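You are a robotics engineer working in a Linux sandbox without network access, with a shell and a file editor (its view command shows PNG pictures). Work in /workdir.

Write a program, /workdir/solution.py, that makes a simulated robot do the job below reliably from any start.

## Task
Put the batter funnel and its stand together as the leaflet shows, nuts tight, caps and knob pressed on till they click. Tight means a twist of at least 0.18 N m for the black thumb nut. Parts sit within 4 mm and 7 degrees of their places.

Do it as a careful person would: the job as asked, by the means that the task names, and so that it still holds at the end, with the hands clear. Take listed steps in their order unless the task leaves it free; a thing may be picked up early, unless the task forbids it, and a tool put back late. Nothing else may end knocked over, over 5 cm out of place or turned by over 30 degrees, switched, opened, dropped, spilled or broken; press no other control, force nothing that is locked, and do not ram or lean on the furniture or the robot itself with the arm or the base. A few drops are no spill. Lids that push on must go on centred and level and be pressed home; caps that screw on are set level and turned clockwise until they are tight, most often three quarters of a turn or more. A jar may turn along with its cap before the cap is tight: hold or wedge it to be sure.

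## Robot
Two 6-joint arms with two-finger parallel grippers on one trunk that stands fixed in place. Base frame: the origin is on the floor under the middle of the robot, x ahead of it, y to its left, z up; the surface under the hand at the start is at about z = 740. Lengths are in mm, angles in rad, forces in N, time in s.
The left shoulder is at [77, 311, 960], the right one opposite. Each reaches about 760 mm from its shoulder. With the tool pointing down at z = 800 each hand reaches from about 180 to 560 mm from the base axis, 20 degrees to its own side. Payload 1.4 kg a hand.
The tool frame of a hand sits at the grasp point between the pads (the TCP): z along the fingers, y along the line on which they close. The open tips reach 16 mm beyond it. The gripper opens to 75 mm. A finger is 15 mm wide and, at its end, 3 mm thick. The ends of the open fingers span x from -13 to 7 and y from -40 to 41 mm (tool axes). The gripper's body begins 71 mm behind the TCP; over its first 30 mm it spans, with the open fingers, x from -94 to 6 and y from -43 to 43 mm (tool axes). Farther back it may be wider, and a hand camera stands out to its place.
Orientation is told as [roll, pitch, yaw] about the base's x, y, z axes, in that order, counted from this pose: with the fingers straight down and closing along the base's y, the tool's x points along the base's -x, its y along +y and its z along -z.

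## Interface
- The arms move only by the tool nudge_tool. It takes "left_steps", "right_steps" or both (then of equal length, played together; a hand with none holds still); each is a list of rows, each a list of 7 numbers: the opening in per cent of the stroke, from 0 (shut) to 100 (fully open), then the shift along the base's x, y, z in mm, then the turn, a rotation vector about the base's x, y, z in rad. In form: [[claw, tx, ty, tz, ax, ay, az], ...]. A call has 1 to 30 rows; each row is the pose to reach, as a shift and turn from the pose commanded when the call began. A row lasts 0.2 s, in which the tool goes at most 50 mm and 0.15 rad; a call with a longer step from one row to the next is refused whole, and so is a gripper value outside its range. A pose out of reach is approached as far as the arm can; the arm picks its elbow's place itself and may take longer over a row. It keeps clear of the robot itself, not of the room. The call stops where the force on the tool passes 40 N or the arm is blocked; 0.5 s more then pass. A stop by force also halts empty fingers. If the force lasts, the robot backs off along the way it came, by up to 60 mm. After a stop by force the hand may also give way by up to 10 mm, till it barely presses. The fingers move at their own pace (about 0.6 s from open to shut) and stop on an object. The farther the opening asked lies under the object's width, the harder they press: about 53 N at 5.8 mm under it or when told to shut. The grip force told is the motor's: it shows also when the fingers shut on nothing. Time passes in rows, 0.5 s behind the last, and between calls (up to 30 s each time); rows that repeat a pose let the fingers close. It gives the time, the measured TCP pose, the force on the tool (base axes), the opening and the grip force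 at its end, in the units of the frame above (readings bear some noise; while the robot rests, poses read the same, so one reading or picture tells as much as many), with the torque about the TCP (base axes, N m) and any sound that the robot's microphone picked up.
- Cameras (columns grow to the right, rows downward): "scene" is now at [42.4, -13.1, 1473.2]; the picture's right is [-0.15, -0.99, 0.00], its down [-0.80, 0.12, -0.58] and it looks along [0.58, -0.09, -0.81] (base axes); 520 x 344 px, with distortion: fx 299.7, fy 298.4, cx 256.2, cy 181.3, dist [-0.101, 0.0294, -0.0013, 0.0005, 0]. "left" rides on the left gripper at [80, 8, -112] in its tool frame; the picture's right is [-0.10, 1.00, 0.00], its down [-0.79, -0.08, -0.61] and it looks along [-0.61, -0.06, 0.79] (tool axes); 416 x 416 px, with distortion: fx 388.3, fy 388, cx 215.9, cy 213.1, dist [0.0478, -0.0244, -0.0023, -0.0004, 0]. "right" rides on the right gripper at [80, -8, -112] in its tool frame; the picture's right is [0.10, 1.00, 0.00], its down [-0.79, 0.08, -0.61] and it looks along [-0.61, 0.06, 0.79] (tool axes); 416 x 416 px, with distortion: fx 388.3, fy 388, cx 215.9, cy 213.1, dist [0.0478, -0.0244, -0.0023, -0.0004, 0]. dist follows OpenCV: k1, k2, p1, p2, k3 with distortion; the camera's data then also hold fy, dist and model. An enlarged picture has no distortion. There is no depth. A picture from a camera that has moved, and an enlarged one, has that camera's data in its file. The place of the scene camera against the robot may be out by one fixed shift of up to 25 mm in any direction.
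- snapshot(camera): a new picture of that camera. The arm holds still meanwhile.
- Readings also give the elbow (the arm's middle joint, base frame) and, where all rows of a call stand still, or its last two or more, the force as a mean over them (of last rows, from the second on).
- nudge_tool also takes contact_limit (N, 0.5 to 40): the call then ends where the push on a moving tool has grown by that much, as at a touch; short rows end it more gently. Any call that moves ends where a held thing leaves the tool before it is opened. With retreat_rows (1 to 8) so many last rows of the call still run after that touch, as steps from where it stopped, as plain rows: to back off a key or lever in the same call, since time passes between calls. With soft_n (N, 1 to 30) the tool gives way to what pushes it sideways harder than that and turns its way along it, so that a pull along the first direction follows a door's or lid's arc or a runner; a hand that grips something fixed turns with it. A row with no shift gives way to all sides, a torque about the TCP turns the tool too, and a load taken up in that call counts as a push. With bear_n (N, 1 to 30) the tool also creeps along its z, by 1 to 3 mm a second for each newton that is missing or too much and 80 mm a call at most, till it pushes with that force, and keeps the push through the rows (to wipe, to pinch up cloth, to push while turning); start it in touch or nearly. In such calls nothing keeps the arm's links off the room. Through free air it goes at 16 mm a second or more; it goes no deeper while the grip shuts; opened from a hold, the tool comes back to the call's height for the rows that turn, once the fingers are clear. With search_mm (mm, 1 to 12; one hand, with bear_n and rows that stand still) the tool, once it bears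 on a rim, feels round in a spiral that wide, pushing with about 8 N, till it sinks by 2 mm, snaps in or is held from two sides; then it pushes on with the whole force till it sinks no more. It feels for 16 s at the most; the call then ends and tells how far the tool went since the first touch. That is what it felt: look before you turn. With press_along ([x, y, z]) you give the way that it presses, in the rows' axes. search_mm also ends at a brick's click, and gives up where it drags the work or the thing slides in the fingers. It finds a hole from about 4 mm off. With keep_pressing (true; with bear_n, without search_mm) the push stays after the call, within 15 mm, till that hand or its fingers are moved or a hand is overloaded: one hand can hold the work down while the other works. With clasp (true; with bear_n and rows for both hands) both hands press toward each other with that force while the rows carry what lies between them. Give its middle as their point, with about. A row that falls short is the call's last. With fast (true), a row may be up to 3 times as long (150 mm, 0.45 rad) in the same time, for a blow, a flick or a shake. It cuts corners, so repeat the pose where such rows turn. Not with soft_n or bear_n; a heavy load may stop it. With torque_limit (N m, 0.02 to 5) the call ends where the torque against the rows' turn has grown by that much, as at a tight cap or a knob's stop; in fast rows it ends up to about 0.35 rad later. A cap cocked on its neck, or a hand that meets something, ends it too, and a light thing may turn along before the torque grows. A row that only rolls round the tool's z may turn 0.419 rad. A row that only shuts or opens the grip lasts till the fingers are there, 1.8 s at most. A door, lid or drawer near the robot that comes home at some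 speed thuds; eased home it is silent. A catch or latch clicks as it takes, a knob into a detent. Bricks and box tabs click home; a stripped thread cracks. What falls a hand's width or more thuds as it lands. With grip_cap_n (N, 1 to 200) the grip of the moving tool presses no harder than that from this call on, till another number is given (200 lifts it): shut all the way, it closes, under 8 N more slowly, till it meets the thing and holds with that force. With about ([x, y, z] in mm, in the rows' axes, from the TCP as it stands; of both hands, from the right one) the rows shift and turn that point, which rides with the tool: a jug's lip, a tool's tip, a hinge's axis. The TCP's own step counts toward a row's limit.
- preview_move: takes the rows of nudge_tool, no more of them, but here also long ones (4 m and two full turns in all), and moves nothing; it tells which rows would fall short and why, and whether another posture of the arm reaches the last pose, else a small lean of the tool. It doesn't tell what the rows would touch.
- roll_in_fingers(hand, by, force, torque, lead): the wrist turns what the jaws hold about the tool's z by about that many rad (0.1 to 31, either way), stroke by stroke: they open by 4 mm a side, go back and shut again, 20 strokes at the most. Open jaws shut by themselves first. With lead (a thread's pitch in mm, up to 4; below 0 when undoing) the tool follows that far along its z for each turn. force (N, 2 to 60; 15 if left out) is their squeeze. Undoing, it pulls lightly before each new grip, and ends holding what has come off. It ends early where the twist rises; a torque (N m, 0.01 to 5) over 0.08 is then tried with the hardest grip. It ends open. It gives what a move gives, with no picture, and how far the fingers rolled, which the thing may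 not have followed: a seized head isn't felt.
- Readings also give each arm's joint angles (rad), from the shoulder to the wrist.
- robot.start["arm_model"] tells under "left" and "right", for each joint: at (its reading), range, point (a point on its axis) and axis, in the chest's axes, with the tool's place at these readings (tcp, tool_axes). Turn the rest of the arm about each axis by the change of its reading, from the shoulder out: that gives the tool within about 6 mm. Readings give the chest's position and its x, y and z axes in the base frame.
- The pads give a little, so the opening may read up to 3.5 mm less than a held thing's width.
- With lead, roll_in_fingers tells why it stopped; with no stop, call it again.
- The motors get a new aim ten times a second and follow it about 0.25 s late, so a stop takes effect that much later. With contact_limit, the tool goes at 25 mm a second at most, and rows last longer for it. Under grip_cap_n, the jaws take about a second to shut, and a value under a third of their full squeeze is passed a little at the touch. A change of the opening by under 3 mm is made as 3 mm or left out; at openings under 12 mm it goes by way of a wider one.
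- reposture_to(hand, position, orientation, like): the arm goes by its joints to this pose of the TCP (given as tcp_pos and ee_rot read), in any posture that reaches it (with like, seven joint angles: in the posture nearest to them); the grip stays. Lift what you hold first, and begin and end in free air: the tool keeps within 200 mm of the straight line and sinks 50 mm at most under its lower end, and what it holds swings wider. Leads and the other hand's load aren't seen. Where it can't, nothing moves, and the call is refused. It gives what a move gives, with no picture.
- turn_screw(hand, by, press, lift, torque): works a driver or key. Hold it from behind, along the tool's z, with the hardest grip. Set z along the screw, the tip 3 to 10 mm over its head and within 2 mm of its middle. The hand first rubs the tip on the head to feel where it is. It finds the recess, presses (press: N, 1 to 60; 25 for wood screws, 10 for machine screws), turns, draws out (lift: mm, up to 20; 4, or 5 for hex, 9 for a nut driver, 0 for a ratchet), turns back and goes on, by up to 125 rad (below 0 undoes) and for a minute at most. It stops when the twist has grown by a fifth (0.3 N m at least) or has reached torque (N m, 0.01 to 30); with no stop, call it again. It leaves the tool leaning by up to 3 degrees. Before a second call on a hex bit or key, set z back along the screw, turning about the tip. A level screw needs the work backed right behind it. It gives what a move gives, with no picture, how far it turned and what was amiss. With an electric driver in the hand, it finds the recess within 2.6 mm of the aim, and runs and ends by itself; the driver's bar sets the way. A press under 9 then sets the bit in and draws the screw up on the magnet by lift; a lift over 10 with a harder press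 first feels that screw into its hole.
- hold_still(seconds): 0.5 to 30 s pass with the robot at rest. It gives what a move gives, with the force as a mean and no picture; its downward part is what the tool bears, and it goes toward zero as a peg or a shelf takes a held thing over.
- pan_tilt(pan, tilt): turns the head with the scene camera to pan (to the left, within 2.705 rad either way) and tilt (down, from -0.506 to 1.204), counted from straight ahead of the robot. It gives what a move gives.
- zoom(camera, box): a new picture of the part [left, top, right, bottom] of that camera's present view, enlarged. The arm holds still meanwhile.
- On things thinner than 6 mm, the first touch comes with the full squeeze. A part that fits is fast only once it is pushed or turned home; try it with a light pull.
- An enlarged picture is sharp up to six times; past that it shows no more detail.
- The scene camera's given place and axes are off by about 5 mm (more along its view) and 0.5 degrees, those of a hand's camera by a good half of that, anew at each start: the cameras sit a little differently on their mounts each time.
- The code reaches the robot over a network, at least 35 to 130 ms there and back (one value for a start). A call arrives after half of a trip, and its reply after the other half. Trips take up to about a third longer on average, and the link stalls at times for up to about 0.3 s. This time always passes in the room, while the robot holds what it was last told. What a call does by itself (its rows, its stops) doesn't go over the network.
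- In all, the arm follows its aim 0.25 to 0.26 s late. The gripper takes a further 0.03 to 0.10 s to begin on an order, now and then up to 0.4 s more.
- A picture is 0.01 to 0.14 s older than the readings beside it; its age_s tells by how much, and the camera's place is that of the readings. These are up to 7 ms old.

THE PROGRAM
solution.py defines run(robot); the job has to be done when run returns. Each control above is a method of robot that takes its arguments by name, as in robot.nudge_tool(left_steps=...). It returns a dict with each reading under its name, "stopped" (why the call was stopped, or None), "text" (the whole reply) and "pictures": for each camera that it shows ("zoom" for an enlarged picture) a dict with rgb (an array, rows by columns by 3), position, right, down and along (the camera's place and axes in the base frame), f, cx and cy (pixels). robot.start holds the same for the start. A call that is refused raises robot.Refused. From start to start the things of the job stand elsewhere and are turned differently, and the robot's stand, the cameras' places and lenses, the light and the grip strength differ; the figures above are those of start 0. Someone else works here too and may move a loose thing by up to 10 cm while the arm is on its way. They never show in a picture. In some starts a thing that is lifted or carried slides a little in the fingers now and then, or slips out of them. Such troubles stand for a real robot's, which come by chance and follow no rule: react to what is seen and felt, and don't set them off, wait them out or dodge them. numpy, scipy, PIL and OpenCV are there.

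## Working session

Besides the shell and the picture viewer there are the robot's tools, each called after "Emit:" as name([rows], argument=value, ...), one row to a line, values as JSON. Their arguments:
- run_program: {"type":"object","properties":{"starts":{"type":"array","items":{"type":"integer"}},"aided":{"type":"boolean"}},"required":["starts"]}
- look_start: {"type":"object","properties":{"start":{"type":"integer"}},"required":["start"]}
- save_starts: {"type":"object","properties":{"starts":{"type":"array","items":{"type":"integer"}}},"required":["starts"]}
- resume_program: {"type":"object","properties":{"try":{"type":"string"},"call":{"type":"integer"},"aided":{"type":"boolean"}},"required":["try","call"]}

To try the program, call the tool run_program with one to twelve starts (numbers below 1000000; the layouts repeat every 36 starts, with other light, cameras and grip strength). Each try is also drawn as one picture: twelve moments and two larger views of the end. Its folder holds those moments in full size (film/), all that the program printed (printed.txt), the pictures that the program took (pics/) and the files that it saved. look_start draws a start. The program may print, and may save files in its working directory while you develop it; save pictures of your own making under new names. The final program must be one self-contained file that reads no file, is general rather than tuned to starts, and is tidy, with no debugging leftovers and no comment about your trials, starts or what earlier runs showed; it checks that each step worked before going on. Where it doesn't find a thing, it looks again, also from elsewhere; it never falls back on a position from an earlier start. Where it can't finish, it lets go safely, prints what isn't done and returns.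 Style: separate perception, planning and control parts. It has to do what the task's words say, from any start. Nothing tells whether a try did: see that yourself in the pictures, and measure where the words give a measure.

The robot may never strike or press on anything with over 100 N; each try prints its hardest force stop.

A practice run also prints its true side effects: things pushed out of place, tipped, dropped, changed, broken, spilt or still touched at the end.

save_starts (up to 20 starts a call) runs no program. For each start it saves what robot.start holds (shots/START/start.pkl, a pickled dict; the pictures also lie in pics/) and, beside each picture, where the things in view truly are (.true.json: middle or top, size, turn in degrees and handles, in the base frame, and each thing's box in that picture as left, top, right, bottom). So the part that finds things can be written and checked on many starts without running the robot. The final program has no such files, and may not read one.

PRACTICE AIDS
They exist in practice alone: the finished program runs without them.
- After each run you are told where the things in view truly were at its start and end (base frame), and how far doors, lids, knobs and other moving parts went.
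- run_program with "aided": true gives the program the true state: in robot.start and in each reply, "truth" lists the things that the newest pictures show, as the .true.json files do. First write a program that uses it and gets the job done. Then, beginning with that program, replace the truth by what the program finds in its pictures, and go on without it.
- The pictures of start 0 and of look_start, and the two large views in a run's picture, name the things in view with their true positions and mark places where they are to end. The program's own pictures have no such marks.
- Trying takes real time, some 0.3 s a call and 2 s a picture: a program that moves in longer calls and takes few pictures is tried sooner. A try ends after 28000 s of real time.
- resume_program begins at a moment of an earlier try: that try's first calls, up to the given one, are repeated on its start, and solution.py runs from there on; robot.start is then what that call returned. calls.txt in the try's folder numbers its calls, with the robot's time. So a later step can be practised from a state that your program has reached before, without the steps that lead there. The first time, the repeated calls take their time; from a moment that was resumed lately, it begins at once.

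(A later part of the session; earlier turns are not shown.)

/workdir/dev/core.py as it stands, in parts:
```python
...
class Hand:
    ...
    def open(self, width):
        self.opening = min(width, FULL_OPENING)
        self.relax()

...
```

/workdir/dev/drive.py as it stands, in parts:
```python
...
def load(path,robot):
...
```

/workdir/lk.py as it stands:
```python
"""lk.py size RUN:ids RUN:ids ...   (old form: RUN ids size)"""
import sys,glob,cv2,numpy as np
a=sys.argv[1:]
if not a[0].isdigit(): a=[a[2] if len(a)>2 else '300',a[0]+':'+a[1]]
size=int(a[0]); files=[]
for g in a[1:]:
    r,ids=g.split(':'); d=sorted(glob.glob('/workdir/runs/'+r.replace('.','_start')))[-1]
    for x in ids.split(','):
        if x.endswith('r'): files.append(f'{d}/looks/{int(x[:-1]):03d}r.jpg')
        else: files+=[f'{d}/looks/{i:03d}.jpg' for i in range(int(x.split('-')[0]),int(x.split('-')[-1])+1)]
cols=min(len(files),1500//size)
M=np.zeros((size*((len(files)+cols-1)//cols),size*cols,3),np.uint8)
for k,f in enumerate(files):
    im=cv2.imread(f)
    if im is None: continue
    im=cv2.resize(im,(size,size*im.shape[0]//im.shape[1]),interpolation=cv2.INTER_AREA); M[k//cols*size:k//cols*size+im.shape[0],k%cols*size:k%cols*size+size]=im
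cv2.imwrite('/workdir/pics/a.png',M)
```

```bash
cd /workdir && sed -n 1,202p runs/048_start18/log.txt | grep -v -E "steer|CHECK" | cut -c1-170
```

```text
[2 2s] look 1 l 0.75 s1.4 OPEN_FINGERTIPS:0.75/66/4.2
[4 6s] look 2 r 0.74 s1.8 OPEN_FINGERTIPS:0.74/65/5.2
[7 7s] look 3 head 0.79 s3.8 PLATE:0.72/242/12.3 BOARD:0.86/248/13.8
[8 7s] look 4 head 0.75 s5.3 PLATE:0.75/753/2.2 BOARD:0.00/0/1.8
[9 7s] look 5 head 0.79 s3.9 PLATE:0.76/623/0.8 BOARD:0.95/139/1.0
[10 7s] ident 6 head leg OK [124.2 267.8 828. ] [leg 1 e0.95 c0.52 g0.81 m0.9508]
[11 7s] ident 7 head leg OK [124.2 326.  828. ] [leg 1 e0.97 c1.00 g0.80 m0.9746]
[12 7s] ident 8 head leg OK [124.2 383.8 827.9] [leg 1 e0.97 c0.94 g0.78 m0.9668]
[13 7s] ident 9 head carrier ring OK [-21.6 309.7 785.7] [ing 1 e0.90 c0.90 g0.48 m2.18e+04]
[14 7s] ident 10 head funnel no [  68.7 -309.   815.1] [nel 1 e0.27 c0.07 g0.92 m0.2743]
[15 7s] ident 11 head funnel no [  67.6 -316.1  814.8] [nel 8 e0.25 c0.08 g0.89 m0.2545]
[16 7s] ident 12 head valve rod OK [ 113.8 -154.3  833. ] [rod 1 e0.98 c0.75 g0.89 m0.9752]
[32 7s] ident 13 head funnel no [-107.3 -273.1  790.1] [nel 65 e0.74 c0.16 g0.94 m0.7087] [nel 59 e0.37 c0.16 g0.95 m0.3553]
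[33 7s] ident 14 head funnel no [-125.9  192.4  791.5] [nel 63 e0.44 c0.17 g1.06 m0.4231] [nel 58 e0.24 c0.09 g0.98 m0.2296]
[34 7s] ident 15 head funnel no [-116.2 -362.5  791. ] [nel 64 e0.48 c0.12 g1.05 m0.4589] [nel 60 e0.41 c0.06 g0.97 m0.3893]
[35 7s] ident 16 head funnel no [-107.2 -303.6  789.5] [nel 65 e0.66 c0.21 g0.95 m0.6364] [nel 63 e0.42 c0.22 g1.06 m0.4021]
[36 7s] ident 17 head bridge no [ 114.7 -423.5  764. ] [dge 2 e0.31 c0.17 g0.23 m7851]
[37 7s] ident 18 head bridge OK [ -47.3 -307.5  770. ] [dge 2 e0.83 c0.65 g0.45 m1.969e+04]
[38 7s] ident 19 head drip cup OK [133.4 209.9 762.8] [cup 1 e0.85 c0.96 g2.72 m1.22e+04] [cup 180 e0.71 c0.92 g2.09 m8710]
[39 7s] ident 20 head drip cup no [  56.7 -222.4  779.2] [cup 91 e0.34 c0.40 g0.36 m1219] [cup 91 e0.36 c0.32 g0.34 m1137]
[40 7s] ident 21 head knob OK [  49.1 -220.7  763. ] [nob 0 e0.85 c0.97 g3.32 m3389] [nob 89 e0.61 c0.95 g3.16 m2952]
[41 7s] ident 22 head wide nozzle OK [ 134.7 -213.4  763.2] [zle 0 e0.85 c0.96 g2.96 m2261] [zle 113 e0.51 c0.92 g2.45 m1672]
[42 7s] ident 23 head wide nozzle no [-118.  -268.6  762. ] [zle 113 e0.59 c0.37 g1.72 m1040] [zle 90 e0.45 c0.33 g1.77 m1029]
[43 7s] ident 24 head - no
[44 7s] ident 25 head cap no [ 157.4 -436.4  749.9] [cap 57 e0.45 c0.00 g4.55 m1462]
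[45 7s] ident 26 head thumb nut no [ 228.3 -391.2  747.1] [nut 0 e0.22 c0.03 g4.19 m2847] [nut 90 e0.27 c-0.07 g4.11 m2625]
[46 7s] ident 27 head cap OK [-150.7  -81.3  758.8] [cap 0 e1.00 c0.75 g3.07 m1431] [cap 90 e0.62 c0.76 g3.04 m1276]
[47 7s] ident 28 head cap no [-173.    57.7  748.9] [cap 90 e1.00 c0.38 g2.07 m838.9] [cap 90 e0.89 c0.37 g2.11 m837.6]
[48 7s] ident 29 head cap OK [-32.3 171.8 758.8] [cap 0 e1.00 c0.93 g4.59 m2231] [cap 90 e0.70 c0.93 g4.50 m1992]
[49 7s] ident 30 head thumb nut no [  91.6 -355.5  758.6] [nut 1 e0.50 c0.33 g1.30 m1016] [cap 0 e0.64 c0.18 g2.70 m1015]
[50 7s] ident 31 head thumb nut OK [ -95.8 -418.2  759. ] [nut 0 e0.66 c0.86 g3.54 m3253] [nut 180 e0.53 c0.88 g3.15 m2726]
[51 7s] ident 32 head cap no [-168.5 -143.9  751. ] [cap 62 e0.25 c0.07 g0.90 m285.5] [cap 65 e0.29 c0.07 g0.87 m276]
[52 7s] ident 33 head cap no [-168.6  -10.3  751.1] [cap 61 e0.32 c0.13 g1.01 m328.3] [cap 67 e0.33 c0.14 g1.00 m326.8]
[53 7s] ident 34 head thumb nut no [-128.8    8.7  764.7] [nut 89 e0.25 c0.35 g0.95 m681.8] [nut 108 e0.68 c0.18 g0.82 m585.7]
[54 7s] ident 35 head thumb nut no [-129.2   35.4  764.7] [nut 89 e0.38 c0.32 g0.98 m714.9] [nut 107 e0.65 c0.15 g0.84 m591.9]
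[55 7s] ident 36 head - no
[56 7s] ident 37 head - no
[57 7s] ident 38 head - no
[58 7s] ident 39 head cap no [-173.    57.7  748.9] [cap 90 e1.00 c0.37 g2.03 m822.2] [cap 90 e0.92 c0.36 g2.06 m822.1]
[59 7s] ident 40 head cap no [-168.4 -110.5  750.7] [cap 61 e0.26 c0.08 g0.93 m294.7] [cap 66 e0.27 c0.08 g0.85 m271.9]
[60 7s] ident 41 head cap no [-168.6 -144.5  751.2] [cap 60 e0.32 c0.09 g1.00 m322.5] [cap 64 e0.26 c0.08 g0.90 m285.6]
[61 7s] ident 42 head cap no [-168.6   -9.8  751.1] [cap 68 e0.32 c0.13 g1.03 m336.1] [cap 61 e0.29 c0.12 g0.95 m305.9]
[62 7s] ident 43 head cap no [-126.2   18.5  758.9] [cap 0 e0.38 c0.29 g0.97 m360.5] [cap 90 e0.30 c0.31 g0.90 m316.9]
[63 7s] ident 44 head cap no [-168.5  -65.   751. ] [cap 63 e0.32 c0.07 g0.95 m303.9] [cap 66 e0.32 c0.07 g0.90 m287.8]
[64 7s] ident 45 head cap no [-127.8   48.9  760.9] [cap 90 e0.20 c0.29 g0.93 m320.5] [cap 0 e0.27 c-0.27 g0.33 m100.7]
[65 7s] ident 46 head cap no [-115.3 -271.   758.6] [cap 179 e0.37 c-0.08 g3.93 m1251] [cap 0 e0.43 c-0.08 g3.69 m1239]
[66 7s] ident 47 head cap no [-168.5  103.9  750.9] [cap 67 e0.33 c0.07 g0.79 m254.4] [cap 63 e0.28 c0.07 g0.76 m240.3]
[67 7s] ident 48 head spring OK [-102.  -153.8  764.9] [ing 0 e0.43 c0.83 g1.01 m923.2] [ing 90 e0.33 c0.56 g0.64 m513.6]
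[69 109s] look 49 l 0.76 s2.0 PLATE:0.76/572/21.6
[71 112s] look 50 l 0.85 s1.2 PLATE:0.85/520/3.9
[73 117s] look 51 l 0.81 s3.1 PLATE:0.81/540/3.4
[75 121s] look 52 l 0.81 s2.0 PLATE:0.81/521/1.4
[77 124s] look 53 l 0.76 s1.5 PLATE:0.76/462/1.4
[80 131s] look 54 r 0.79 s0.6 PLATE:0.79/563/11.3
[82 135s] look 55 r 0.87 s1.4 PLATE:0.87/540/3.4
[84 140s] look 56 r 0.85 s3.6 PLATE:0.85/546/4.1
[86 143s] look 57 r 0.86 s1.3 PLATE:0.86/527/0.9
[88 146s] look 58 r 0.84 s2.5 PLATE:0.84/457/2.4
[91 149s] ident 59 r funnel no [ 102.6 -409.4  794.6] [nel 60 e0.34 c0.06 g0.66 m0.33] [nel 70 e0.21 c0.13 g1.00 m0.2055]
[92 149s] ident 60 r funnel no [ 134.9 -344.8  784. ] [nel 66 e0.33 c0.08 g0.64 m0.3124] [nel 62 e0.21 c0.00 g0.91 m0.2012]
[93 149s] ident 61 r thumb nut no [ 125.8 -346.9  765. ] [nut 90 e0.45 c0.38 g1.75 m2846] [cap 90 e0.42 c0.44 g2.37 m1941]
[94 149s] ident 62 r cap no [  98.9 -423.5  760.3] [cap 90 e0.58 c0.35 g4.29 m3218] [nut 90 e0.31 c0.17 g2.24 m2604]
[95 149s] ident 63 r cap no [ 113.8 -323.1  760.5] [cap 90 e0.45 c0.30 g2.58 m1835] [cap 0 e0.59 c-0.11 g1.51 m638.8]
[96 149s] ident 64 r cap no [ 127.1 -366.8  760.3] [cap 89 e0.47 c0.29 g1.84 m1955] [cap 1 e0.58 c-0.01 g4.61 m1855]
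[97 149s] ident 65 r cap no [  97.5 -424.5  760.4] [cap 90 e0.52 c0.33 g4.59 m2644] [cap 1 e0.34 c0.30 g6.12 m2613]
[98 149s] ident 66 r cap no [ 167.1 -398.7  751.4] [cap 95 e0.64 c-0.00 g0.30 m730] [cap 89 e0.55 c-0.01 g0.31 m321.1]
[99 149s] ident 67 r cap no [ 153.8 -355.5  760.7] [cap 89 e0.49 c-0.00 g0.33 m130.2] [cap 91 e0.31 c0.00 g0.26 m-49.01]
[100 149s] ident 68 r cap no [ 153.7 -343.4  760.8] [cap 90 e0.52 c-0.00 g0.32 m401.7] [cap 91 e0.34 c0.00 g0.24 m-7.572]
[103 170s] ident 69 r funnel no [ 178.5 -387.4  778.2] [nel 64 e0.28 c0.15 g0.88 m0.2643] [nel 64 e0.26 c0.00 g0.81 m0.2484]
[104 170s] ident 70 r funnel no [ 130.5 -343.4  790.8] [nel 62 e0.37 c0.17 g0.70 m0.357] [nel 64 e0.36 c0.00 g0.52 m0.3488]
[105 170s] ident 71 r funnel no [  67.2 -387.3  794.3] [nel 59 e0.41 c0.33 g0.73 m0.3888] [nel 64 e0.35 c0.11 g0.75 m0.3322]
[106 170s] ident 72 r cap no [  74.  -378.6  758.8] [cap 0 e0.54 c-0.00 g1.96 m998.3] [cap 90 e0.56 c-0.01 g2.33 m949.2]
[107 170s] ident 73 r cap no [ 102.4 -382.6  758.9] [cap 0 e0.63 c-0.15 g0.13 m618.4] [cap 90 e0.71 c-0.12 g0.07 m289.1]
[110 184s] ident 74 r funnel no [-181.3 -297.   786. ] [nel 60 e0.30 c0.00 g0.91 m0.2923] [nel 71 e0.30 c0.09 g0.61 m0.2894]
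[111 184s] ident 75 r thumb nut no [-165.1 -227.4  752.8] [nut 91 e0.51 c0.36 g0.80 m1197] [cap 89 e0.45 c0.29 g0.70 m928.6]
[112 184s] ident 76 r thumb nut OK [-112.5 -271.6  758.9] [nut 1 e0.48 c0.81 g2.11 m6217] [nut 179 e0.46 c0.79 g2.04 m4138]
[113 184s] ident 77 r cap no [-164.8 -228.8  748.9] [cap 89 e0.46 c0.28 g0.12 m744] [cap 90 e0.43 c-0.39 g-0.41 m-382.9]
[114 184s] ident 78 r cap no [-156.6 -207.6  760.9] [cap 92 e0.47 c0.26 g0.85 m1006] [cap 89 e0.44 c0.31 g0.75 m877.1]
[115 184s] ident 79 r cap no [-164.7 -332.7  750. ] [cap 79 e0.30 c0.23 g0.64 m378.3]
[116 184s] ident 80 r cap no [-212.8 -171.3  748.9] [cap 89 e0.60 c0.60 g0.53 m1959] [cap 0 e0.69 c0.57 g0.16 m1820]
[117 184s] ident 81 r cap no [-215.  -235.4  749. ] [cap 90 e0.72 c0.72 g0.38 m2090] [cap 90 e0.55 c0.72 g0.42 m1749]
[118 184s] ident 82 r cap no [-212.6 -209.1  748.9] [cap 89 e0.62 c0.64 g0.68 m1875] [cap 0 e0.58 c0.66 g0.37 m1788]
[121 206s] ident 83 r narrow nozzle OK [-200.3 -133.2  751. ] [zle 90 e0.84 c0.97 g2.80 m6703] [zle 90 e0.59 c0.94 g2.56 m4710]
[125 215s] ident 84 l funnel no [-147.5  119.8  790.6] [nel 64 e0.29 c0.06 g0.85 m0.2741] [nel 70 e0.27 c0.04 g1.00 m0.2632]
[126 215s] ident 85 l funnel no [-205.9   15.1  775.7] [nel 64 e0.40 c0.19 g0.78 m0.3878]
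[127 215s] ident 86 l cap OK [-181.5   56.5  748.8] [cap 89 e0.97 c0.84 g4.51 m4486] [cap 89 e0.75 c0.85 g3.84 m3808]
[128 215s] ident 87 l cap no [-165.7  218.3  748.9] [cap 90 e0.62 c0.29 g1.49 m1666] [cap 91 e0.51 c0.24 g0.17 m1001]
[131 226s] ident 88 l funnel no [-142.3  270.7  789.5] [nel 64 e0.29 c0.06 g0.88 m0.2736] [nel 63 e0.26 c0.11 g0.85 m0.254]
[132 226s] TEXT left hand out of reach, approached as far as the arm can: row 6 (row 6: the arm would meet the robot's body; short by 9.0 mm and 0.14 rad)
[137 242s] ident 89 r funnel no [-161.4 -251.   781.5] [nel 66 e0.37 c0.14 g0.56 m0.3571] [nel 57 e0.19 c0.05 g0.69 m0.1818]
[145 267s] ident 90 l funnel no [106.5 126.3 797. ] [nel 69 e0.24 c0.05 g0.87 m0.2271] [nel 60 e0.23 c0.00 g0.82 m0.2217]
[146 267s] ident 91 l funnel no [128.1  42.3 794.3] [nel 55 e0.39 c0.00 g0.86 m0.3703] [nel 58 e0.19 c0.07 g0.69 m0.1848]
[147 267s] ident 92 l funnel no [131.2  57.5 796. ] [nel 54 e0.37 c0.00 g0.94 m0.3532] [nel 65 e0.17 c0.06 g0.76 m0.1673]
[151 282s] ident 93 l funnel no [132.6 310.4 784. ] [nel 69 e0.34 c0.00 g0.56 m0.3222] [nel 64 e0.33 c0.10 g0.72 m0.3195]
[159 308s] ident 94 r funnel no [-99.9  49.8 801.9] [nel 64 e0.46 c0.06 g0.38 m0.4447] [nel 59 e0.40 c0.00 g0.32 m0.3846]
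[160 308s] ident 95 r funnel no [-44.  -64.2 810.1] [nel 66 e0.34 c0.06 g0.86 m0.3218] [nel 57 e0.31 c0.08 g0.92 m0.2975]
[161 308s] ident 96 r funnel no [  11.1 -129.6  795.4] [nel 53 e0.38 c0.12 g0.64 m0.3666] [nel 63 e0.30 c0.05 g1.01 m0.2893]
[165 324s] ident 97 l funnel no [-59.7  98.3 804. ] [nel 52 e0.47 c0.17 g0.84 m0.4503] [nel 59 e0.38 c0.18 g0.97 m0.3654]
[166 324s] ident 98 l funnel no [ -6.7  84.7 811.6] [nel 60 e0.32 c0.00 g0.89 m0.3042] [nel 57 e0.28 c0.06 g0.97 m0.2649]
[169 333s] ident 99 l funnel no [-56.8 242.9 787. ] [nel 60 e0.36 c0.05 g0.88 m0.35]
[170 333s] ident 100 l funnel no [-69.8 374.3 789.2] [nel 58 e0.54 c0.11 g0.40 m0.5163] [nel 61 e0.39 c0.00 g0.31 m0.3791]
[171 333s] ident 101 l funnel no [-145.8  338.8  791.4] [nel 61 e0.51 c0.25 g0.25 m0.4863] [nel 62 e0.45 c0.33 g0.34 m0.4289]
[172 333s] ident 102 l funnel no [-16.6 326.  779.2] [nel 58 e0.46 c0.00 g0.82 m0.4426] [nel 63 e0.37 c0.00 g0.88 m0.3507]
[180 360s] ident 103 r funnel no [  26.1 -401.3  786.3] [nel 59 e0.36 c0.25 g0.97 m0.3494] [nel 66 e0.32 c0.11 g0.98 m0.3055]
[180 360s] MISSING ['funnel']
[183 373s] ident 104 l cap OK [-180.9   56.6  749.4] [cap 88 e0.78 c0.87 g4.54 m5074] [cap 90 e0.75 c0.87 g3.88 m3954]
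[183 373s] plan rescue cap left 25.0 12.0 [-180.9   56.6  749.3]
[185 377s] ident 105 l cap OK [-180.1   56.5  749.7] [cap 89 e0.79 c0.88 g4.67 m5410] [cap 90 e0.74 c0.88 g3.98 m3969]
[188 383s] look 106 l 0.00 s0.0 cap:0.00/0/0.0
[191 386s] grip 16.6 58.4
[193 387s] look 107 l 0.00 s0.0 cap:0.00/0/0.0
[194 392s] set down cap [ 50.  180.  760.9] 90.0 4
[195 392s] look 108 l 0.86 s1.3 cap:0.86/113/3.8
[203 401s] ===== wide nozzle
[204 401s] look 109 head 0.79 s2.4 PLATE:0.75/622/0.2 BOARD:1.00/117/0.1
[205 401s] look 110 head 0.81 s0.3 wide nozzle:0.81/62/0.1
[206 401s] look 111 head 0.60 s0.1 leg:0.60/77/0.1
[207 401s] look 112 head 0.00 s0.0 leg:0.00/0/0.0
[208 401s] look 113 head 0.00 s0.0 leg:0.00/0/0.0
[209 401s] look 114 head 0.89 s0.4 carrier ring:0.89/434/0.3
[210 401s] look 115 head 0.99 s0.2 valve rod:0.99/229/0.2
[211 401s] look 116 head 0.97 s1.3 bridge:0.97/372/2.5
[213 406s] look 117 head 0.77 s2.6 PLATE:0.73/622/0.1 BOARD:1.00/121/0.1
[214 406s] look 118 head 0.85 s0.6 wide nozzle:0.85/61/0.5
[215 406s] look 119 head 1.00 s1.7 narrow nozzle:1.00/12/2.8
[216 406s] look 120 head 0.90 s0.7 drip cup:0.90/223/0.7
[217 406s] jolt 0.29 0.96
[217 406s] look 121 head 0.96 s3.0 leg:0.96/174/6.7
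[218 406s] look 122 head 0.96 s0.4 leg:0.96/163/0.3
[219 406s] look 123 head 0.94 s0.4 leg:0.94/155/0.6
[220 406s] look 124 head 0.92 s0.6 carrier ring:0.92/885/0.4
[221 406s] look 125 head 1.00 s0.4 cap:1.00/29/0.5
[222 406s] look 126 head 1.00 s0.3 cap:1.00/30/0.3
[223 406s] look 127 head 1.00 s2.0 cap:1.00/46/6.1
[224 406s] look 128 head 0.98 s0.6 valve rod:0.98/229/0.6
[225 406s] look 129 head 0.58 s0.7 spring:0.58/77/0.6
[226 406s] look 130 head 0.97 s0.6 bridge:0.97/373/0.5
[227 406s] look 131 head 0.65 s0.5 thumb nut:0.65/157/0.5
[228 406s] look 132 head 0.72 s1.7 thumb nut:0.72/178/2.7
[229 406s] look 133 head 0.86 s0.5 knob:0.86/65/0.4
[230 406s] ident 134 head funnel no [  68.  -311.4  815.5] [nel 1 e0.24 c0.09 g0.94 m0.2379]
[231 406s] ident 135 head funnel no [  66.7 -312.2  815.1] [nel 3 e0.27 c0.07 g0.92 m0.2741]
[247 406s] ident 136 head funnel no [-127.3  192.3  789.6] [nel 65 e0.42 c0.19 g0.95 m0.401] [nel 63 e0.28 c0.02 g0.97 m0.271]
[248 406s] ident 137 head funnel no [-114.4 -390.9  789.6] [nel 65 e0.34 c0.00 g0.92 m0.3292] [nel 66 e0.33 c0.00 g0.86 m0.3148]
[249 406s] ident 138 head funnel no [-41.6 214.8 791.5] [nel 61 e0.43 c0.03 g0.96 m0.4126] [nel 55 e0.33 c0.00 g0.94 m0.3134]
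[250 406s] ident 139 head funnel no [-64.6 356.3 786.1] [nel 58 e0.46 c0.09 g0.87 m0.4456] [nel 62 e0.32 c0.06 g0.77 m0.3051]
[254 454s] ident 140 l funnel no [-12.  259.9 790.2] [nel 65 e0.42 c0.14 g0.46 m0.4024]
[255 454s] ident 141 l funnel no [ 19.6 334.7 788.3] [nel 60 e0.31 c0.00 g0.86 m0.2959] [nel 63 e0.30 c0.07 g0.64 m0.2891]
[256 454s] ident 142 l funnel no [ -9.6 365.2 798.5] [nel 73 e0.38 c0.05 g0.89 m0.3645] [nel 69 e0.36 c0.18 g0.95 m0.3457]
[259 465s] ident 143 l funnel no [ -6.1 217.8 790.9] [nel 61 e0.38 c0.09 g0.74 m0.3611] [nel 63 e0.25 c0.14 g0.94 m0.2412]
[260 465s] ident 144 l funnel no [ 60.7 120.9 794.8] [nel 60 e0.45 c0.21 g0.43 m0.435] [nel 56 e0.26 c0.00 g0.56 m0.2538]
[261 465s] ident 145 l funnel no [-64.1 361.9 788.8] [nel 62 e0.54 c0.77 g0.26 m0.5167]
[262 465s] ident 146 l funnel no [-112.1  190.9  790.6] [nel 61 e0.34 c0.00 g0.59 m0.3262] [nel 64 e0.30 c0.05 g0.72 m0.2883]
[265 478s] ident 147 l funnel no [-193.9  164.2  774. ] [nel 63 e0.35 c0.00 g0.46 m0.3326] [nel 66 e0.34 c0.06 g0.76 m0.3234]
[266 478s] ident 148 l funnel no [-176.5  319.4  779.5] [nel 67 e0.42 c0.00 g0.34 m0.4058] [nel 64 e0.29 c0.00 g0.26 m0.2768]
[267 478s] ident 149 l funnel no [-193.6   17.4  777.2] [nel 59 e0.34 c0.00 g0.25 m0.3298]
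[268 478s] ident 150 l funnel no [-203.9   65.7  778.6] [nel 65 e0.34 c0.06 g0.51 m0.3281]
[271 490s] ident 151 l funnel no [-116.2 -108.6  788.7] [nel 65 e0.34 c0.17 g0.79 m0.3297] [nel 60 e0.32 c0.00 g0.81 m0.3099]
[272 490s] ident 152 l funnel no [-107.5  -19.4  800.9] [nel 66 e0.31 c0.00 g0.64 m0.2996] [nel 55 e0.28 c0.00 g0.66 m0.2704]
[273 490s] ident 153 l funnel no [-208.6 -100.5  780.6] [nel 63 e0.27 c0.00 g0.77 m0.2612] [nel 61 e0.26 c0.05 g0.74 m0.2491]
[276 502s] ident 154 l funnel no [-205.1   24.4  775.3] [nel 66 e0.31 c0.08 g0.78 m0.2962]
[277 502s] ident 155 l funnel no [-138.2  101.6  793.7] [nel 61 e0.30 c0.00 g0.66 m0.2888] [nel 65 e0.26 c0.10 g0.96 m0.2514]
[280 512s] ident 156 l funnel no [-140.3  255.9  787.9] [nel 57 e0.35 c0.16 g0.94 m0.3314] [nel 66 e0.30 c0.04 g0.95 m0.2901]
[281 512s] TEXT left hand out of reach, approached as far as the arm can: row 6 (row 6: the arm would meet the robot's body; short by 8.0 mm and 0.14 rad)
[286 529s] ident 157 r funnel no [-158.2 -258.8  796.5] [nel 66 e0.35 c0.15 g0.74 m0.3358] [nel 63 e0.31 c0.00 g0.71 m0.2944]
[289 537s] ident 158 r funnel no [-135.  -364.3  789.4] [nel 63 e0.44 c0.00 g0.30 m0.4243] [nel 56 e0.32 c0.00 g0.44 m0.3104]
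[295 559s] ident 159 l funnel no [123.  154.6 783.9] [nel 58 e0.37 c0.00 g0.97 m0.3591] [nel 66 e0.33 c0.00 g0.72 m0.3203]
[296 559s] ident 160 l funnel no [117.3 -21.2 796.2] [nel 55 e0.40 c0.00 g0.76 m0.3861]
[297 559s] ident 161 l funnel no [140.3  82.7 788.5] [nel 55 e0.45 c0.03 g1.17 m0.4305]
[310 603s] ident 162 r funnel no [-108.6   29.9  796.2] [nel 58 e0.46 c0.00 g0.34 m0.4412] [nel 65 e0.43 c0.21 g0.41 m0.4156]
[311 603s] ident 163 r funnel no [  -5.1 -121.4  793.2] [nel 61 e0.36 c0.20 g0.83 m0.3419] [nel 64 e0.29 c0.08 g0.87 m0.2793]
[315 618s] ident 164 l funnel no [-72.   92.4 790.5] [nel 51 e0.55 c0.09 g0.73 m0.5316] [nel 60 e0.41 c0.18 g0.99 m0.3896]
[316 618s] ident 165 l funnel no [-24.2  70.2 798.3] [nel 62 e0.35 c0.07 g1.00 m0.3373] [nel 60 e0.27 c0.06 g0.98 m0.2624]
[319 630s] ident 166 l funnel no [-70.6 250.4 795.1] [nel 60 e0.40 c0.00 g0.93 m0.3869]
[320 630s] ident 167 l funnel no [-69.7 374.9 790.3] [nel 59 e0.57 c0.00 g0.39 m0.5478] [nel 61 e0.52 c0.33 g0.28 m0.5014]
[321 630s] ident 168 l funnel no [ 79.9 315.4 788.3] [nel 64 e0.31 c0.17 g0.39 m0.2966] [nel 61 e0.30 c0.00 g0.96 m0.2879]
[322 630s] ident 169 l funnel no [-151.4  301.7  780.2] [nel 58 e0.42 c0.00 g0.42 m0.4014]
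[330 661s] ident 170 r funnel no [  25.8 -400.5  789.9] [nel 59 e0.40 c0.09 g0.98 m0.3823] [nel 65 e0.31 c0.12 g1.00 m0.2999]
[331 661s] ident 171 r funnel no [  22.3 -415.5  791.1] [nel 60 e0.28 c0.20 g0.98 m0.2657]
[331 661s] plan wide nozzle right 8.97 20.0 14.0 1.0 True [ 135.5 -213.1  763.2] 1.0
[333 673s] ident 172 r wide nozzle OK [ 133.7 -210.   762.9] [zle 1 e0.97 c0.95 g2.71 m7021] [zle 90 e0.55 c0.92 g2.08 m3828]
[337 678s] look 173 r 0.86 s1.0 wide nozzle:0.86/222/0.6
[344 685s] grip 20.3 27.9
[346 686s] look 174 r 0.95 s0.4 wide nozzle:0.95/185/0.8
[347 686s] TEXT heard: thud
[349 696s] look 175 l 0.18 s2.4 PLATE:0.18/449/4.5
[350 696s] look 176 r 0.21 s2.0 wide nozzle:0.97/69/0.9 PLATE:0.10/504/1.9
[351 696s] look 177 l 0.28 s3.8 wide nozzle:0.89/87/8.5 PLATE:0.17/477/7.0
[351 696s] TROUBLE wide nozzle it can't be made out in the fingers
[352 696s] STOPPED stopped in row 4 (right hand): the force on the tool passed its limit at 47 N (the readings are from after the stop); the commanded pose is now the mea
[352 698s] TROUBLE wide nozzle stopped in row 4 (right hand): the force on the tool passed its limit at 47 N (the readings are from after the stop); the commanded pose is
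```

Emit:
save_starts(starts=[18,19,20,21,22,23,24,25,26,27,28,29])

```text
shots/18: start.pkl, pics/000_scene.true.json, pics/000_right.true.json, pics/000_left.true.json
shots/19: start.pkl, pics/000_scene.true.json, pics/000_right.true.json, pics/000_left.true.json
shots/20: start.pkl, pics/000_scene.true.json, pics/000_right.true.json, pics/000_left.true.json
shots/21: start.pkl, pics/000_scene.true.json, pics/000_right.true.json, pics/000_left.true.json
shots/22: start.pkl, pics/000_scene.true.json, pics/000_right.true.json, pics/000_left.true.json
shots/23: start.pkl, pics/000_scene.true.json, pics/000_right.true.json, pics/000_left.true.json
shots/24: start.pkl, pics/000_scene.true.json, pics/000_right.true.json, pics/000_left.true.json
shots/25: start.pkl, pics/000_scene.true.json, pics/000_right.true.json, pics/000_left.true.json
shots/26: start.pkl, pics/000_scene.true.json, pics/000_right.true.json, pics/000_left.true.json
shots/27: start.pkl, pics/000_scene.true.json, pics/000_right.true.json, pics/000_left.true.json
shots/28: start.pkl, pics/000_scene.true.json, pics/000_right.true.json, pics/000_left.true.json
shots/29: start.pkl, pics/000_scene.true.json, pics/000_right.true.json, pics/000_left.true.json
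```

```bash
cd /workdir && python3 - <<'E'
import json
for s in range(0,30):
    T={}
    for c in ('scene','left','right'):
        d=json.load(open(f'shots/{s}/pics/000_{c}.true.json'))
        for t in d['things']: T[(t['name'],tuple(t['centre']))]=t
    L=list(T.values())
    def g(n): return [t for t in L if n in t['name']]
    pl=g('plate'); 
    print(s,[ (t['name'][:8],[int(v) for v in t['centre']],int(t['yaw']),t['tilt']) for n in ('plate','funnel','valve rod','ring') for t in g(n) if t['name']!='spring'])
print(set(t['name'] for t in L))
E
```

```text
0 [('steel ba', [503, -379, 815], 81, 0), ('valve ro', [550, -185, 832], -90, 0), ('carrier ', [413, 280, 785], -90, 0), ('valve sp', [472, -229, 765], -170, 0)]
1 [('steel ba', [507, -479, 815], -90, 0), ('valve ro', [550, -235, 832], -90, 0), ('carrier ', [413, 230, 785], -90, 0), ('valve sp', [310, -279, 765], -24, 0)]
2 [('steel ba', [555, -240, 815], -90, 0), ('valve ro', [600, -85, 832], -90, 0), ('carrier ', [463, 380, 785], -90, 0), ('valve sp', [339, 31, 765], 74, 0)]
3 [('enamel f', [473, 20, 771], -90, 0), ('valve ro', [600, -135, 832], -90, 0), ('carrier ', [463, 330, 785], -90, 0), ('valve sp', [664, -184, 746], -83, 90)]
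4 [('steel ba', [505, -390, 815], -90, 0), ('valve ro', [550, -235, 832], -90, 0), ('carrier ', [413, 230, 785], -90, 0), ('valve sp', [279, -284, 765], -40, 0)]
5 [('steel ba', [638, -353, 815], -69, 0), ('valve ro', [650, -185, 832], -90, 0), ('carrier ', [513, 280, 785], -90, 0), ('valve sp', [434, -232, 765], -90, 0)]
6 [('enamel f', [422, -30, 771], -90, 0), ('steel ba', [500, -390, 815], 79, 0), ('valve ro', [550, -185, 832], -90, 0), ('carrier ', [413, 280, 785], -90, 0), ('valve sp', [261, -419, 746], -94, 90)]
7 [('steel ba', [482, -310, 815], 97, 0), ('valve ro', [500, -135, 832], -90, 0), ('carrier ', [363, 330, 785], -90, 0), ('valve sp', [564, -125, 746], -91, 90)]
8 [('steel ba', [499, -439, 815], -23, 0), ('valve ro', [500, -235, 832], -90, 0), ('carrier ', [363, 230, 785], -90, 0), ('valve sp', [233, -112, 765], -20, 0)]
9 [('steel ba', [559, -479, 815], -87, 0), ('valve ro', [600, -235, 832], -90, 0), ('carrier ', [463, 230, 785], -90, 0), ('valve sp', [609, 62, 765], 122, 0)]
10 [('enamel f', [522, 20, 771], -90, 0), ('valve ro', [650, -135, 832], -90, 0), ('carrier ', [513, 330, 785], -90, 0), ('valve sp', [422, -107, 765], 169, 0)]
11 [('steel ba', [595, -381, 815], -134, 0), ('valve ro', [600, -185, 832], -90, 0), ('carrier ', [463, 280, 785], -90, 0), ('valve sp', [356, -229, 765], -94, 0)]
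12 [('enamel f', [473, 20, 771], -90, 0), ('steel ba', [555, -290, 815], -90, 0), ('valve ro', [600, -135, 832], -90, 0), ('carrier ', [463, 330, 785], -90, 0), ('valve sp', [620, -172, 765], -12, 0)]
13 [('enamel f', [422, 20, 771], -90, 0), ('steel ba', [493, -332, 815], -97, 0), ('valve ro', [550, -135, 832], -90, 0), ('carrier ', [413, 330, 785], -90, 0)]
14 [('enamel f', [472, 20, 771], -90, 0), ('carrier ', [463, 330, 785], -90, 0), ('valve sp', [405, -158, 765], -179, 0)]
15 [('steel ba', [500, -452, 815], -42, 0), ('valve ro', [500, -285, 832], -90, 0), ('carrier ', [363, 180, 785], -90, 0), ('valve sp', [196, -222, 746], 71, 90)]
16 [('steel ba', [517, -400, 815], -127, 0), ('valve ro', [550, -185, 832], -90, 0), ('carrier ', [413, 280, 785], -90, 0)]
17 [('steel ba', [491, -325, 815], -180, 0), ('valve ro', [500, -135, 832], -90, 0), ('carrier ', [363, 330, 785], -90, 0), ('valve sp', [339, -226, 765], 143, 0)]
18 [('steel ba', [484, -341, 815], -66, 0), ('valve ro', [500, -135, 832], -90, 0), ('carrier ', [363, 330, 785], -90, 0), ('valve sp', [282, -133, 765], -46, 0)]
19 [('steel ba', [485, -469, 815], -72, 0), ('valve ro', [500, -285, 832], -90, 0), ('carrier ', [363, 180, 785], -90, 0), ('valve sp', [434, -336, 765], -141, 0)]
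20 [('steel ba', [530, -407, 815], 0, 0), ('valve ro', [600, -185, 832], -90, 0), ('carrier ', [463, 280, 785], -90, 0), ('valve sp', [432, -267, 765], -40, 0)]
21 [('enamel f', [523, -30, 771], -90, 0), ('steel ba', [605, -340, 815], -90, 0), ('valve ro', [650, -185, 832], -90, 0), ('carrier ', [513, 280, 785], -90, 0), ('valve sp', [506, -210, 765], -142, 0)]
22 [('steel ba', [454, -433, 815], -73, 0), ('carrier ', [363, 230, 785], -90, 0), ('valve sp', [228, -253, 765], -103, 0)]
23 [('enamel f', [422, 70, 771], -90, 0), ('steel ba', [505, -240, 815], -90, 0), ('valve ro', [550, -85, 832], -90, 0), ('carrier ', [413, 380, 785], -90, 0), ('valve sp', [357, -74, 765], -91, 0)]
24 [('steel ba', [601, -432, 815], 21, 0), ('valve ro', [600, -235, 832], -90, 0), ('carrier ', [463, 230, 785], -90, 0), ('valve sp', [442, 82, 765], -79, 0)]
25 [('steel ba', [494, -411, 815], -150, 0), ('valve ro', [500, -185, 832], -90, 0), ('carrier ', [363, 280, 785], -90, 0), ('valve sp', [204, -180, 746], -103, 90)]
26 [('enamel f', [473, -130, 771], -90, 0), ('steel ba', [578, -497, 815], 146, 0), ('valve ro', [600, -285, 832], -90, 0), ('carrier ', [463, 180, 785], -90, 0), ('valve sp', [348, -360, 765], -127, 0)]
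27 [('steel ba', [581, -411, 815], 136, 0), ('valve ro', [600, -235, 832], -90, 0), ('carrier ', [463, 230, 785], -90, 0), ('valve sp', [472, -221, 765], 171, 0)]
28 [('enamel f', [423, -30, 771], -90, 0), ('steel ba', [530, -361, 815], -6, 0), ('valve ro', [550, -185, 832], -90, 0), ('carrier ', [413, 280, 785], -90, 0), ('valve sp', [259, -278, 746], 64, 90)]
29 [('enamel f', [372, 20, 771], -90, 0), ('steel ba', [478, -387, 815], -153, 0), ('valve ro', [500, -135, 832], -90, 0), ('carrier ', [363, 330, 785], -90, 0), ('valve sp', [244, -84, 765], -10, 0)]
{'enamel foot plate', 'leg cap', 'black thumb nut', 'valve bridge', 'carrier ring', 'stand leg', 'valve knob', 'narrow nozzle', 'steel batter funnel', 'wide nozzle', 'valve spring', 'valve rod', 'drip cup'}
```

```bash
cd /workdir && python3 lk.py 370 048.18:10,11,13,174,175,176,59,60
```

```text
(no output)
```

View /workdir/pics/a.png

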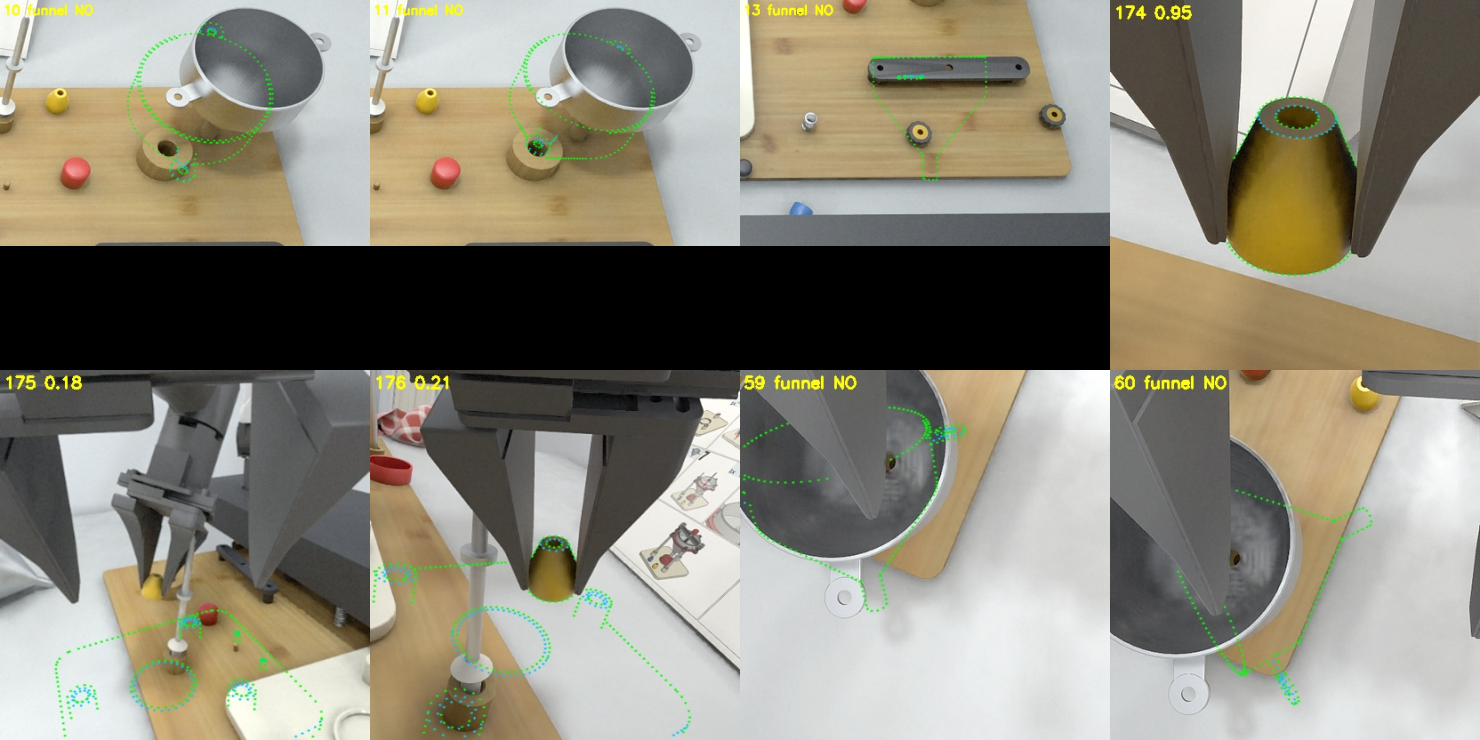

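```bash
cd /workdir && for n in 19 20 22 24 25 27 28; do echo "--- $n"; grep -E "funnel OK|MISSING" runs/048_start$n/log.txt | head -4 | cut -c1-150; done; echo; awk '/===== funnel/{f=1} f' runs/048_start27/log.txt | grep -v -E "steer|CHECK" | head -40 | cut -c1-150
```

```text
--- 19
[173 339s] MISSING ['funnel']
[213 357s] ident 121 head funnel OK [-108.5 -267.3  791.7] [nel 64 e0.70 c0.29 g0.87 m0.6734] [nel 61 e0.32 c0.15 g0.89 m0.3091]
[492 865s] ident 271 head funnel OK [-109.8 -265.7  794.4] [nel 64 e0.70 c0.29 g0.88 m0.6759]
[1008 1458s] ident 469 r funnel OK [-111.3 -267.9  796.6] [nel 66 e0.49 c0.00 g0.32 m0.5121]
--- 20
[155 304s] MISSING ['funnel']
[1691 3097s] ident 822 head funnel OK [  -0.4 -258.   785.7] [nel 68 e0.84 c0.60 g0.96 m0.804] [nel 57 e0.25 c0.00 g0.99 m0.2371]
--- 22
[32 7s] ident 13 head funnel OK [-113.2 -241.7  787.6] [nel 67 e0.59 c0.33 g0.82 m0.5679] [nel 61 e0.57 c0.45 g0.93 m0.5469]
[89 154s] MISSING []
[271 445s] ident 150 head funnel OK [-142.9 -210.6  791. ] [nel 60 e0.56 c0.28 g0.90 m0.5357] [nel 62 e0.54 c0.28 g0.90 m0.522]
[922 1175s] ident 401 head funnel OK [ 166.4 -468.4  776.6] [nel 62 e0.82 c0.12 g0.87 m0.787]
--- 24
[170 350s] MISSING ['funnel']
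[2073 3859s] ident 937 head funnel OK [ 155.1 -464.5  779.5] [nel 63 e0.65 c0.29 g0.88 m0.6234] [nel 55 e0.40 c0.08 g0.85 m0.3866]
--- 25
[90 159s] ident 52 r funnel OK [-113.6 -286.3  795.4] [nel 68 e0.56 c0.40 g0.75 m0.542] [nel 66 e0.42 c0.29 g0.41 m0.4059]
[90 159s] MISSING []
[798 824s] ident 333 head funnel OK [ 122.6 -455.7  779. ] [nel 64 e0.67 c0.33 g0.86 m0.6387] [nel 61 e0.46 c0.21 g0.87 m0.4427]
[799 824s] ident 334 head funnel OK [  80.4 -478.2  772.3] [nel 66 e0.55 c0.28 g0.85 m0.5313]
--- 27
[15 6s] ident 11 head funnel OK [  95.3 -330.5  816.8] [nel 1 e0.57 c0.36 g0.85 m0.5746]
[72 102s] MISSING []
[662 682s] ident 278 r funnel OK [  95.5 -334.1  816. ] [nel 1 e0.61 c0.13 g0.41 m0.6357]
--- 28
[15 7s] ident 11 head funnel OK [  93.3 -331.5  816.5] [nel 0 e0.58 c0.38 g0.88 m0.5797]
[73 98s] MISSING []
[483 598s] ident 240 head funnel OK [  94.3 -330.7  815.2] [nel 1 e0.56 c0.35 g0.86 m0.5625]
[663 807s] ident 305 r funnel OK [  92.6 -333.7  815. ] [nel 1 e0.61 c0.25 g0.53 m0.6358]

[656 679s] ===== funnel
[657 679s] look 274 head 0.92 s0.5 PLATE:0.91/426/0.1 BOARD:0.98/62/0.0
[658 679s] jolt 0.42 0.56
[658 679s] look 275 head 0.56 s1.5 funnel:0.56/24/4.3
[659 679s] look 276 head 0.98 s0.1 valve rod:0.98/107/0.0
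[660 679s] look 277 head 0.95 s0.5 bridge:0.95/169/0.4
[660 679s] plan funnel right 6.58 29.0 14.0 1.0 True [  94.6 -330.   816.7] 1.0
[662 682s] ident 278 r funnel OK [  95.5 -334.1  816. ] [nel 1 e0.61 c0.13 g0.41 m0.6357]
[666 686s] look 279 r 0.64 s2.7 funnel:0.64/210/0.9
[670 690s] grip 3.7 53.8
[672 691s] look 280 r 0.76 s2.4 funnel:0.76/193/3.6
[676 704s] look 281 l 0.00 s0.0 PLATE:0.00/0/0.0
[677 704s] look 282 r 0.76 s0.8 funnel:0.78/189/0.8 carrier ring:0.72/140/0.6
[678 704s] look 283 l 0.76 s3.4 funnel:0.63/352/6.1 carrier ring:0.86/540/4.7
[683 709s] look 284 r 0.84 s2.0 funnel:0.73/192/0.5 carrier ring:0.94/204/1.5
[684 709s] look 285 l 0.74 s1.7 funnel:0.68/243/0.5 carrier ring:0.80/231/0.4
[690 715s] entered [ 0.5 -0.2 32.8  0. ]
[692 717s] look 286 r 0.70 s5.2 funnel:0.71/148/2.3 carrier ring:0.69/300/2.8
[693 717s] look 287 l 0.53 s5.3 funnel:0.74/104/1.9 carrier ring:0.41/186/2.3
[693 717s] down [2.8 2.  9.4 0.1] [2.7, 2.9, 4.1]
[695 719s] look 288 r 0.76 s1.8 funnel:0.76/160/0.5 carrier ring:0.77/307/1.3
[696 719s] look 289 l 0.64 s4.0 funnel:0.74/111/1.2 carrier ring:0.58/193/1.8
[696 719s] down [ 2.2  1.  10.9  0. ] [-7.2, -2.7, 1.2]
[698 720s] look 290 r 0.79 s1.8 funnel:0.80/155/0.8 carrier ring:0.79/280/0.9
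[699 720s] look 291 l 0.69 s3.4 funnel:0.77/113/1.0 carrier ring:0.64/197/1.2
[699 720s] down [ 1.8  0.5 11.1  0. ] [-4.4, 0.2, 4.2]
[703 724s] look 292 r 0.68 s6.9 funnel:0.64/198/1.7 carrier ring:0.73/221/4.3
[704 724s] look 293 l 0.55 s5.7 funnel:0.65/250/2.3 carrier ring:0.46/249/2.2
[710 730s] entered [ 0.4 -1.6 36.9  0. ]
[712 732s] look 294 r 0.74 s3.6 funnel:0.77/166/1.5 carrier ring:0.73/293/2.2
[713 732s] look 295 l 0.71 s4.2 funnel:0.80/109/1.5 carrier ring:0.65/183/1.7
[713 732s] down [ 1.7  1.6 11.5  0. ] [1.4, 0.8, 3.6]
[715 734s] look 296 r 0.78 s2.7 funnel:0.74/169/0.4 carrier ring:0.80/253/2.3
[716 734s] look 297 l 0.69 s2.2 funnel:0.74/114/0.8 carrier ring:0.66/191/0.8
[716 734s] down [ 1.8  1.4 11.6  0. ] [-5.1, -2.6, 0.7]
[718 735s] look 298 r 0.77 s1.5 funnel:0.74/168/0.5 carrier ring:0.78/277/1.0
[719 735s] look 299 l 0.67 s2.2 funnel:0.74/110/0.7 carrier ring:0.63/189/0.7
[719 735s] down [ 1.8  1.5 11.4  0. ] [-3.0, -0.8, 2.4]
[723 738s] look 300 r 0.68 s4.5 funnel:0.68/193/1.2 carrier ring:0.67/217/2.5
[724 738s] look 301 l 0.54 s5.6 funnel:0.64/245/2.3 carrier ring:0.44/236/2.0
```

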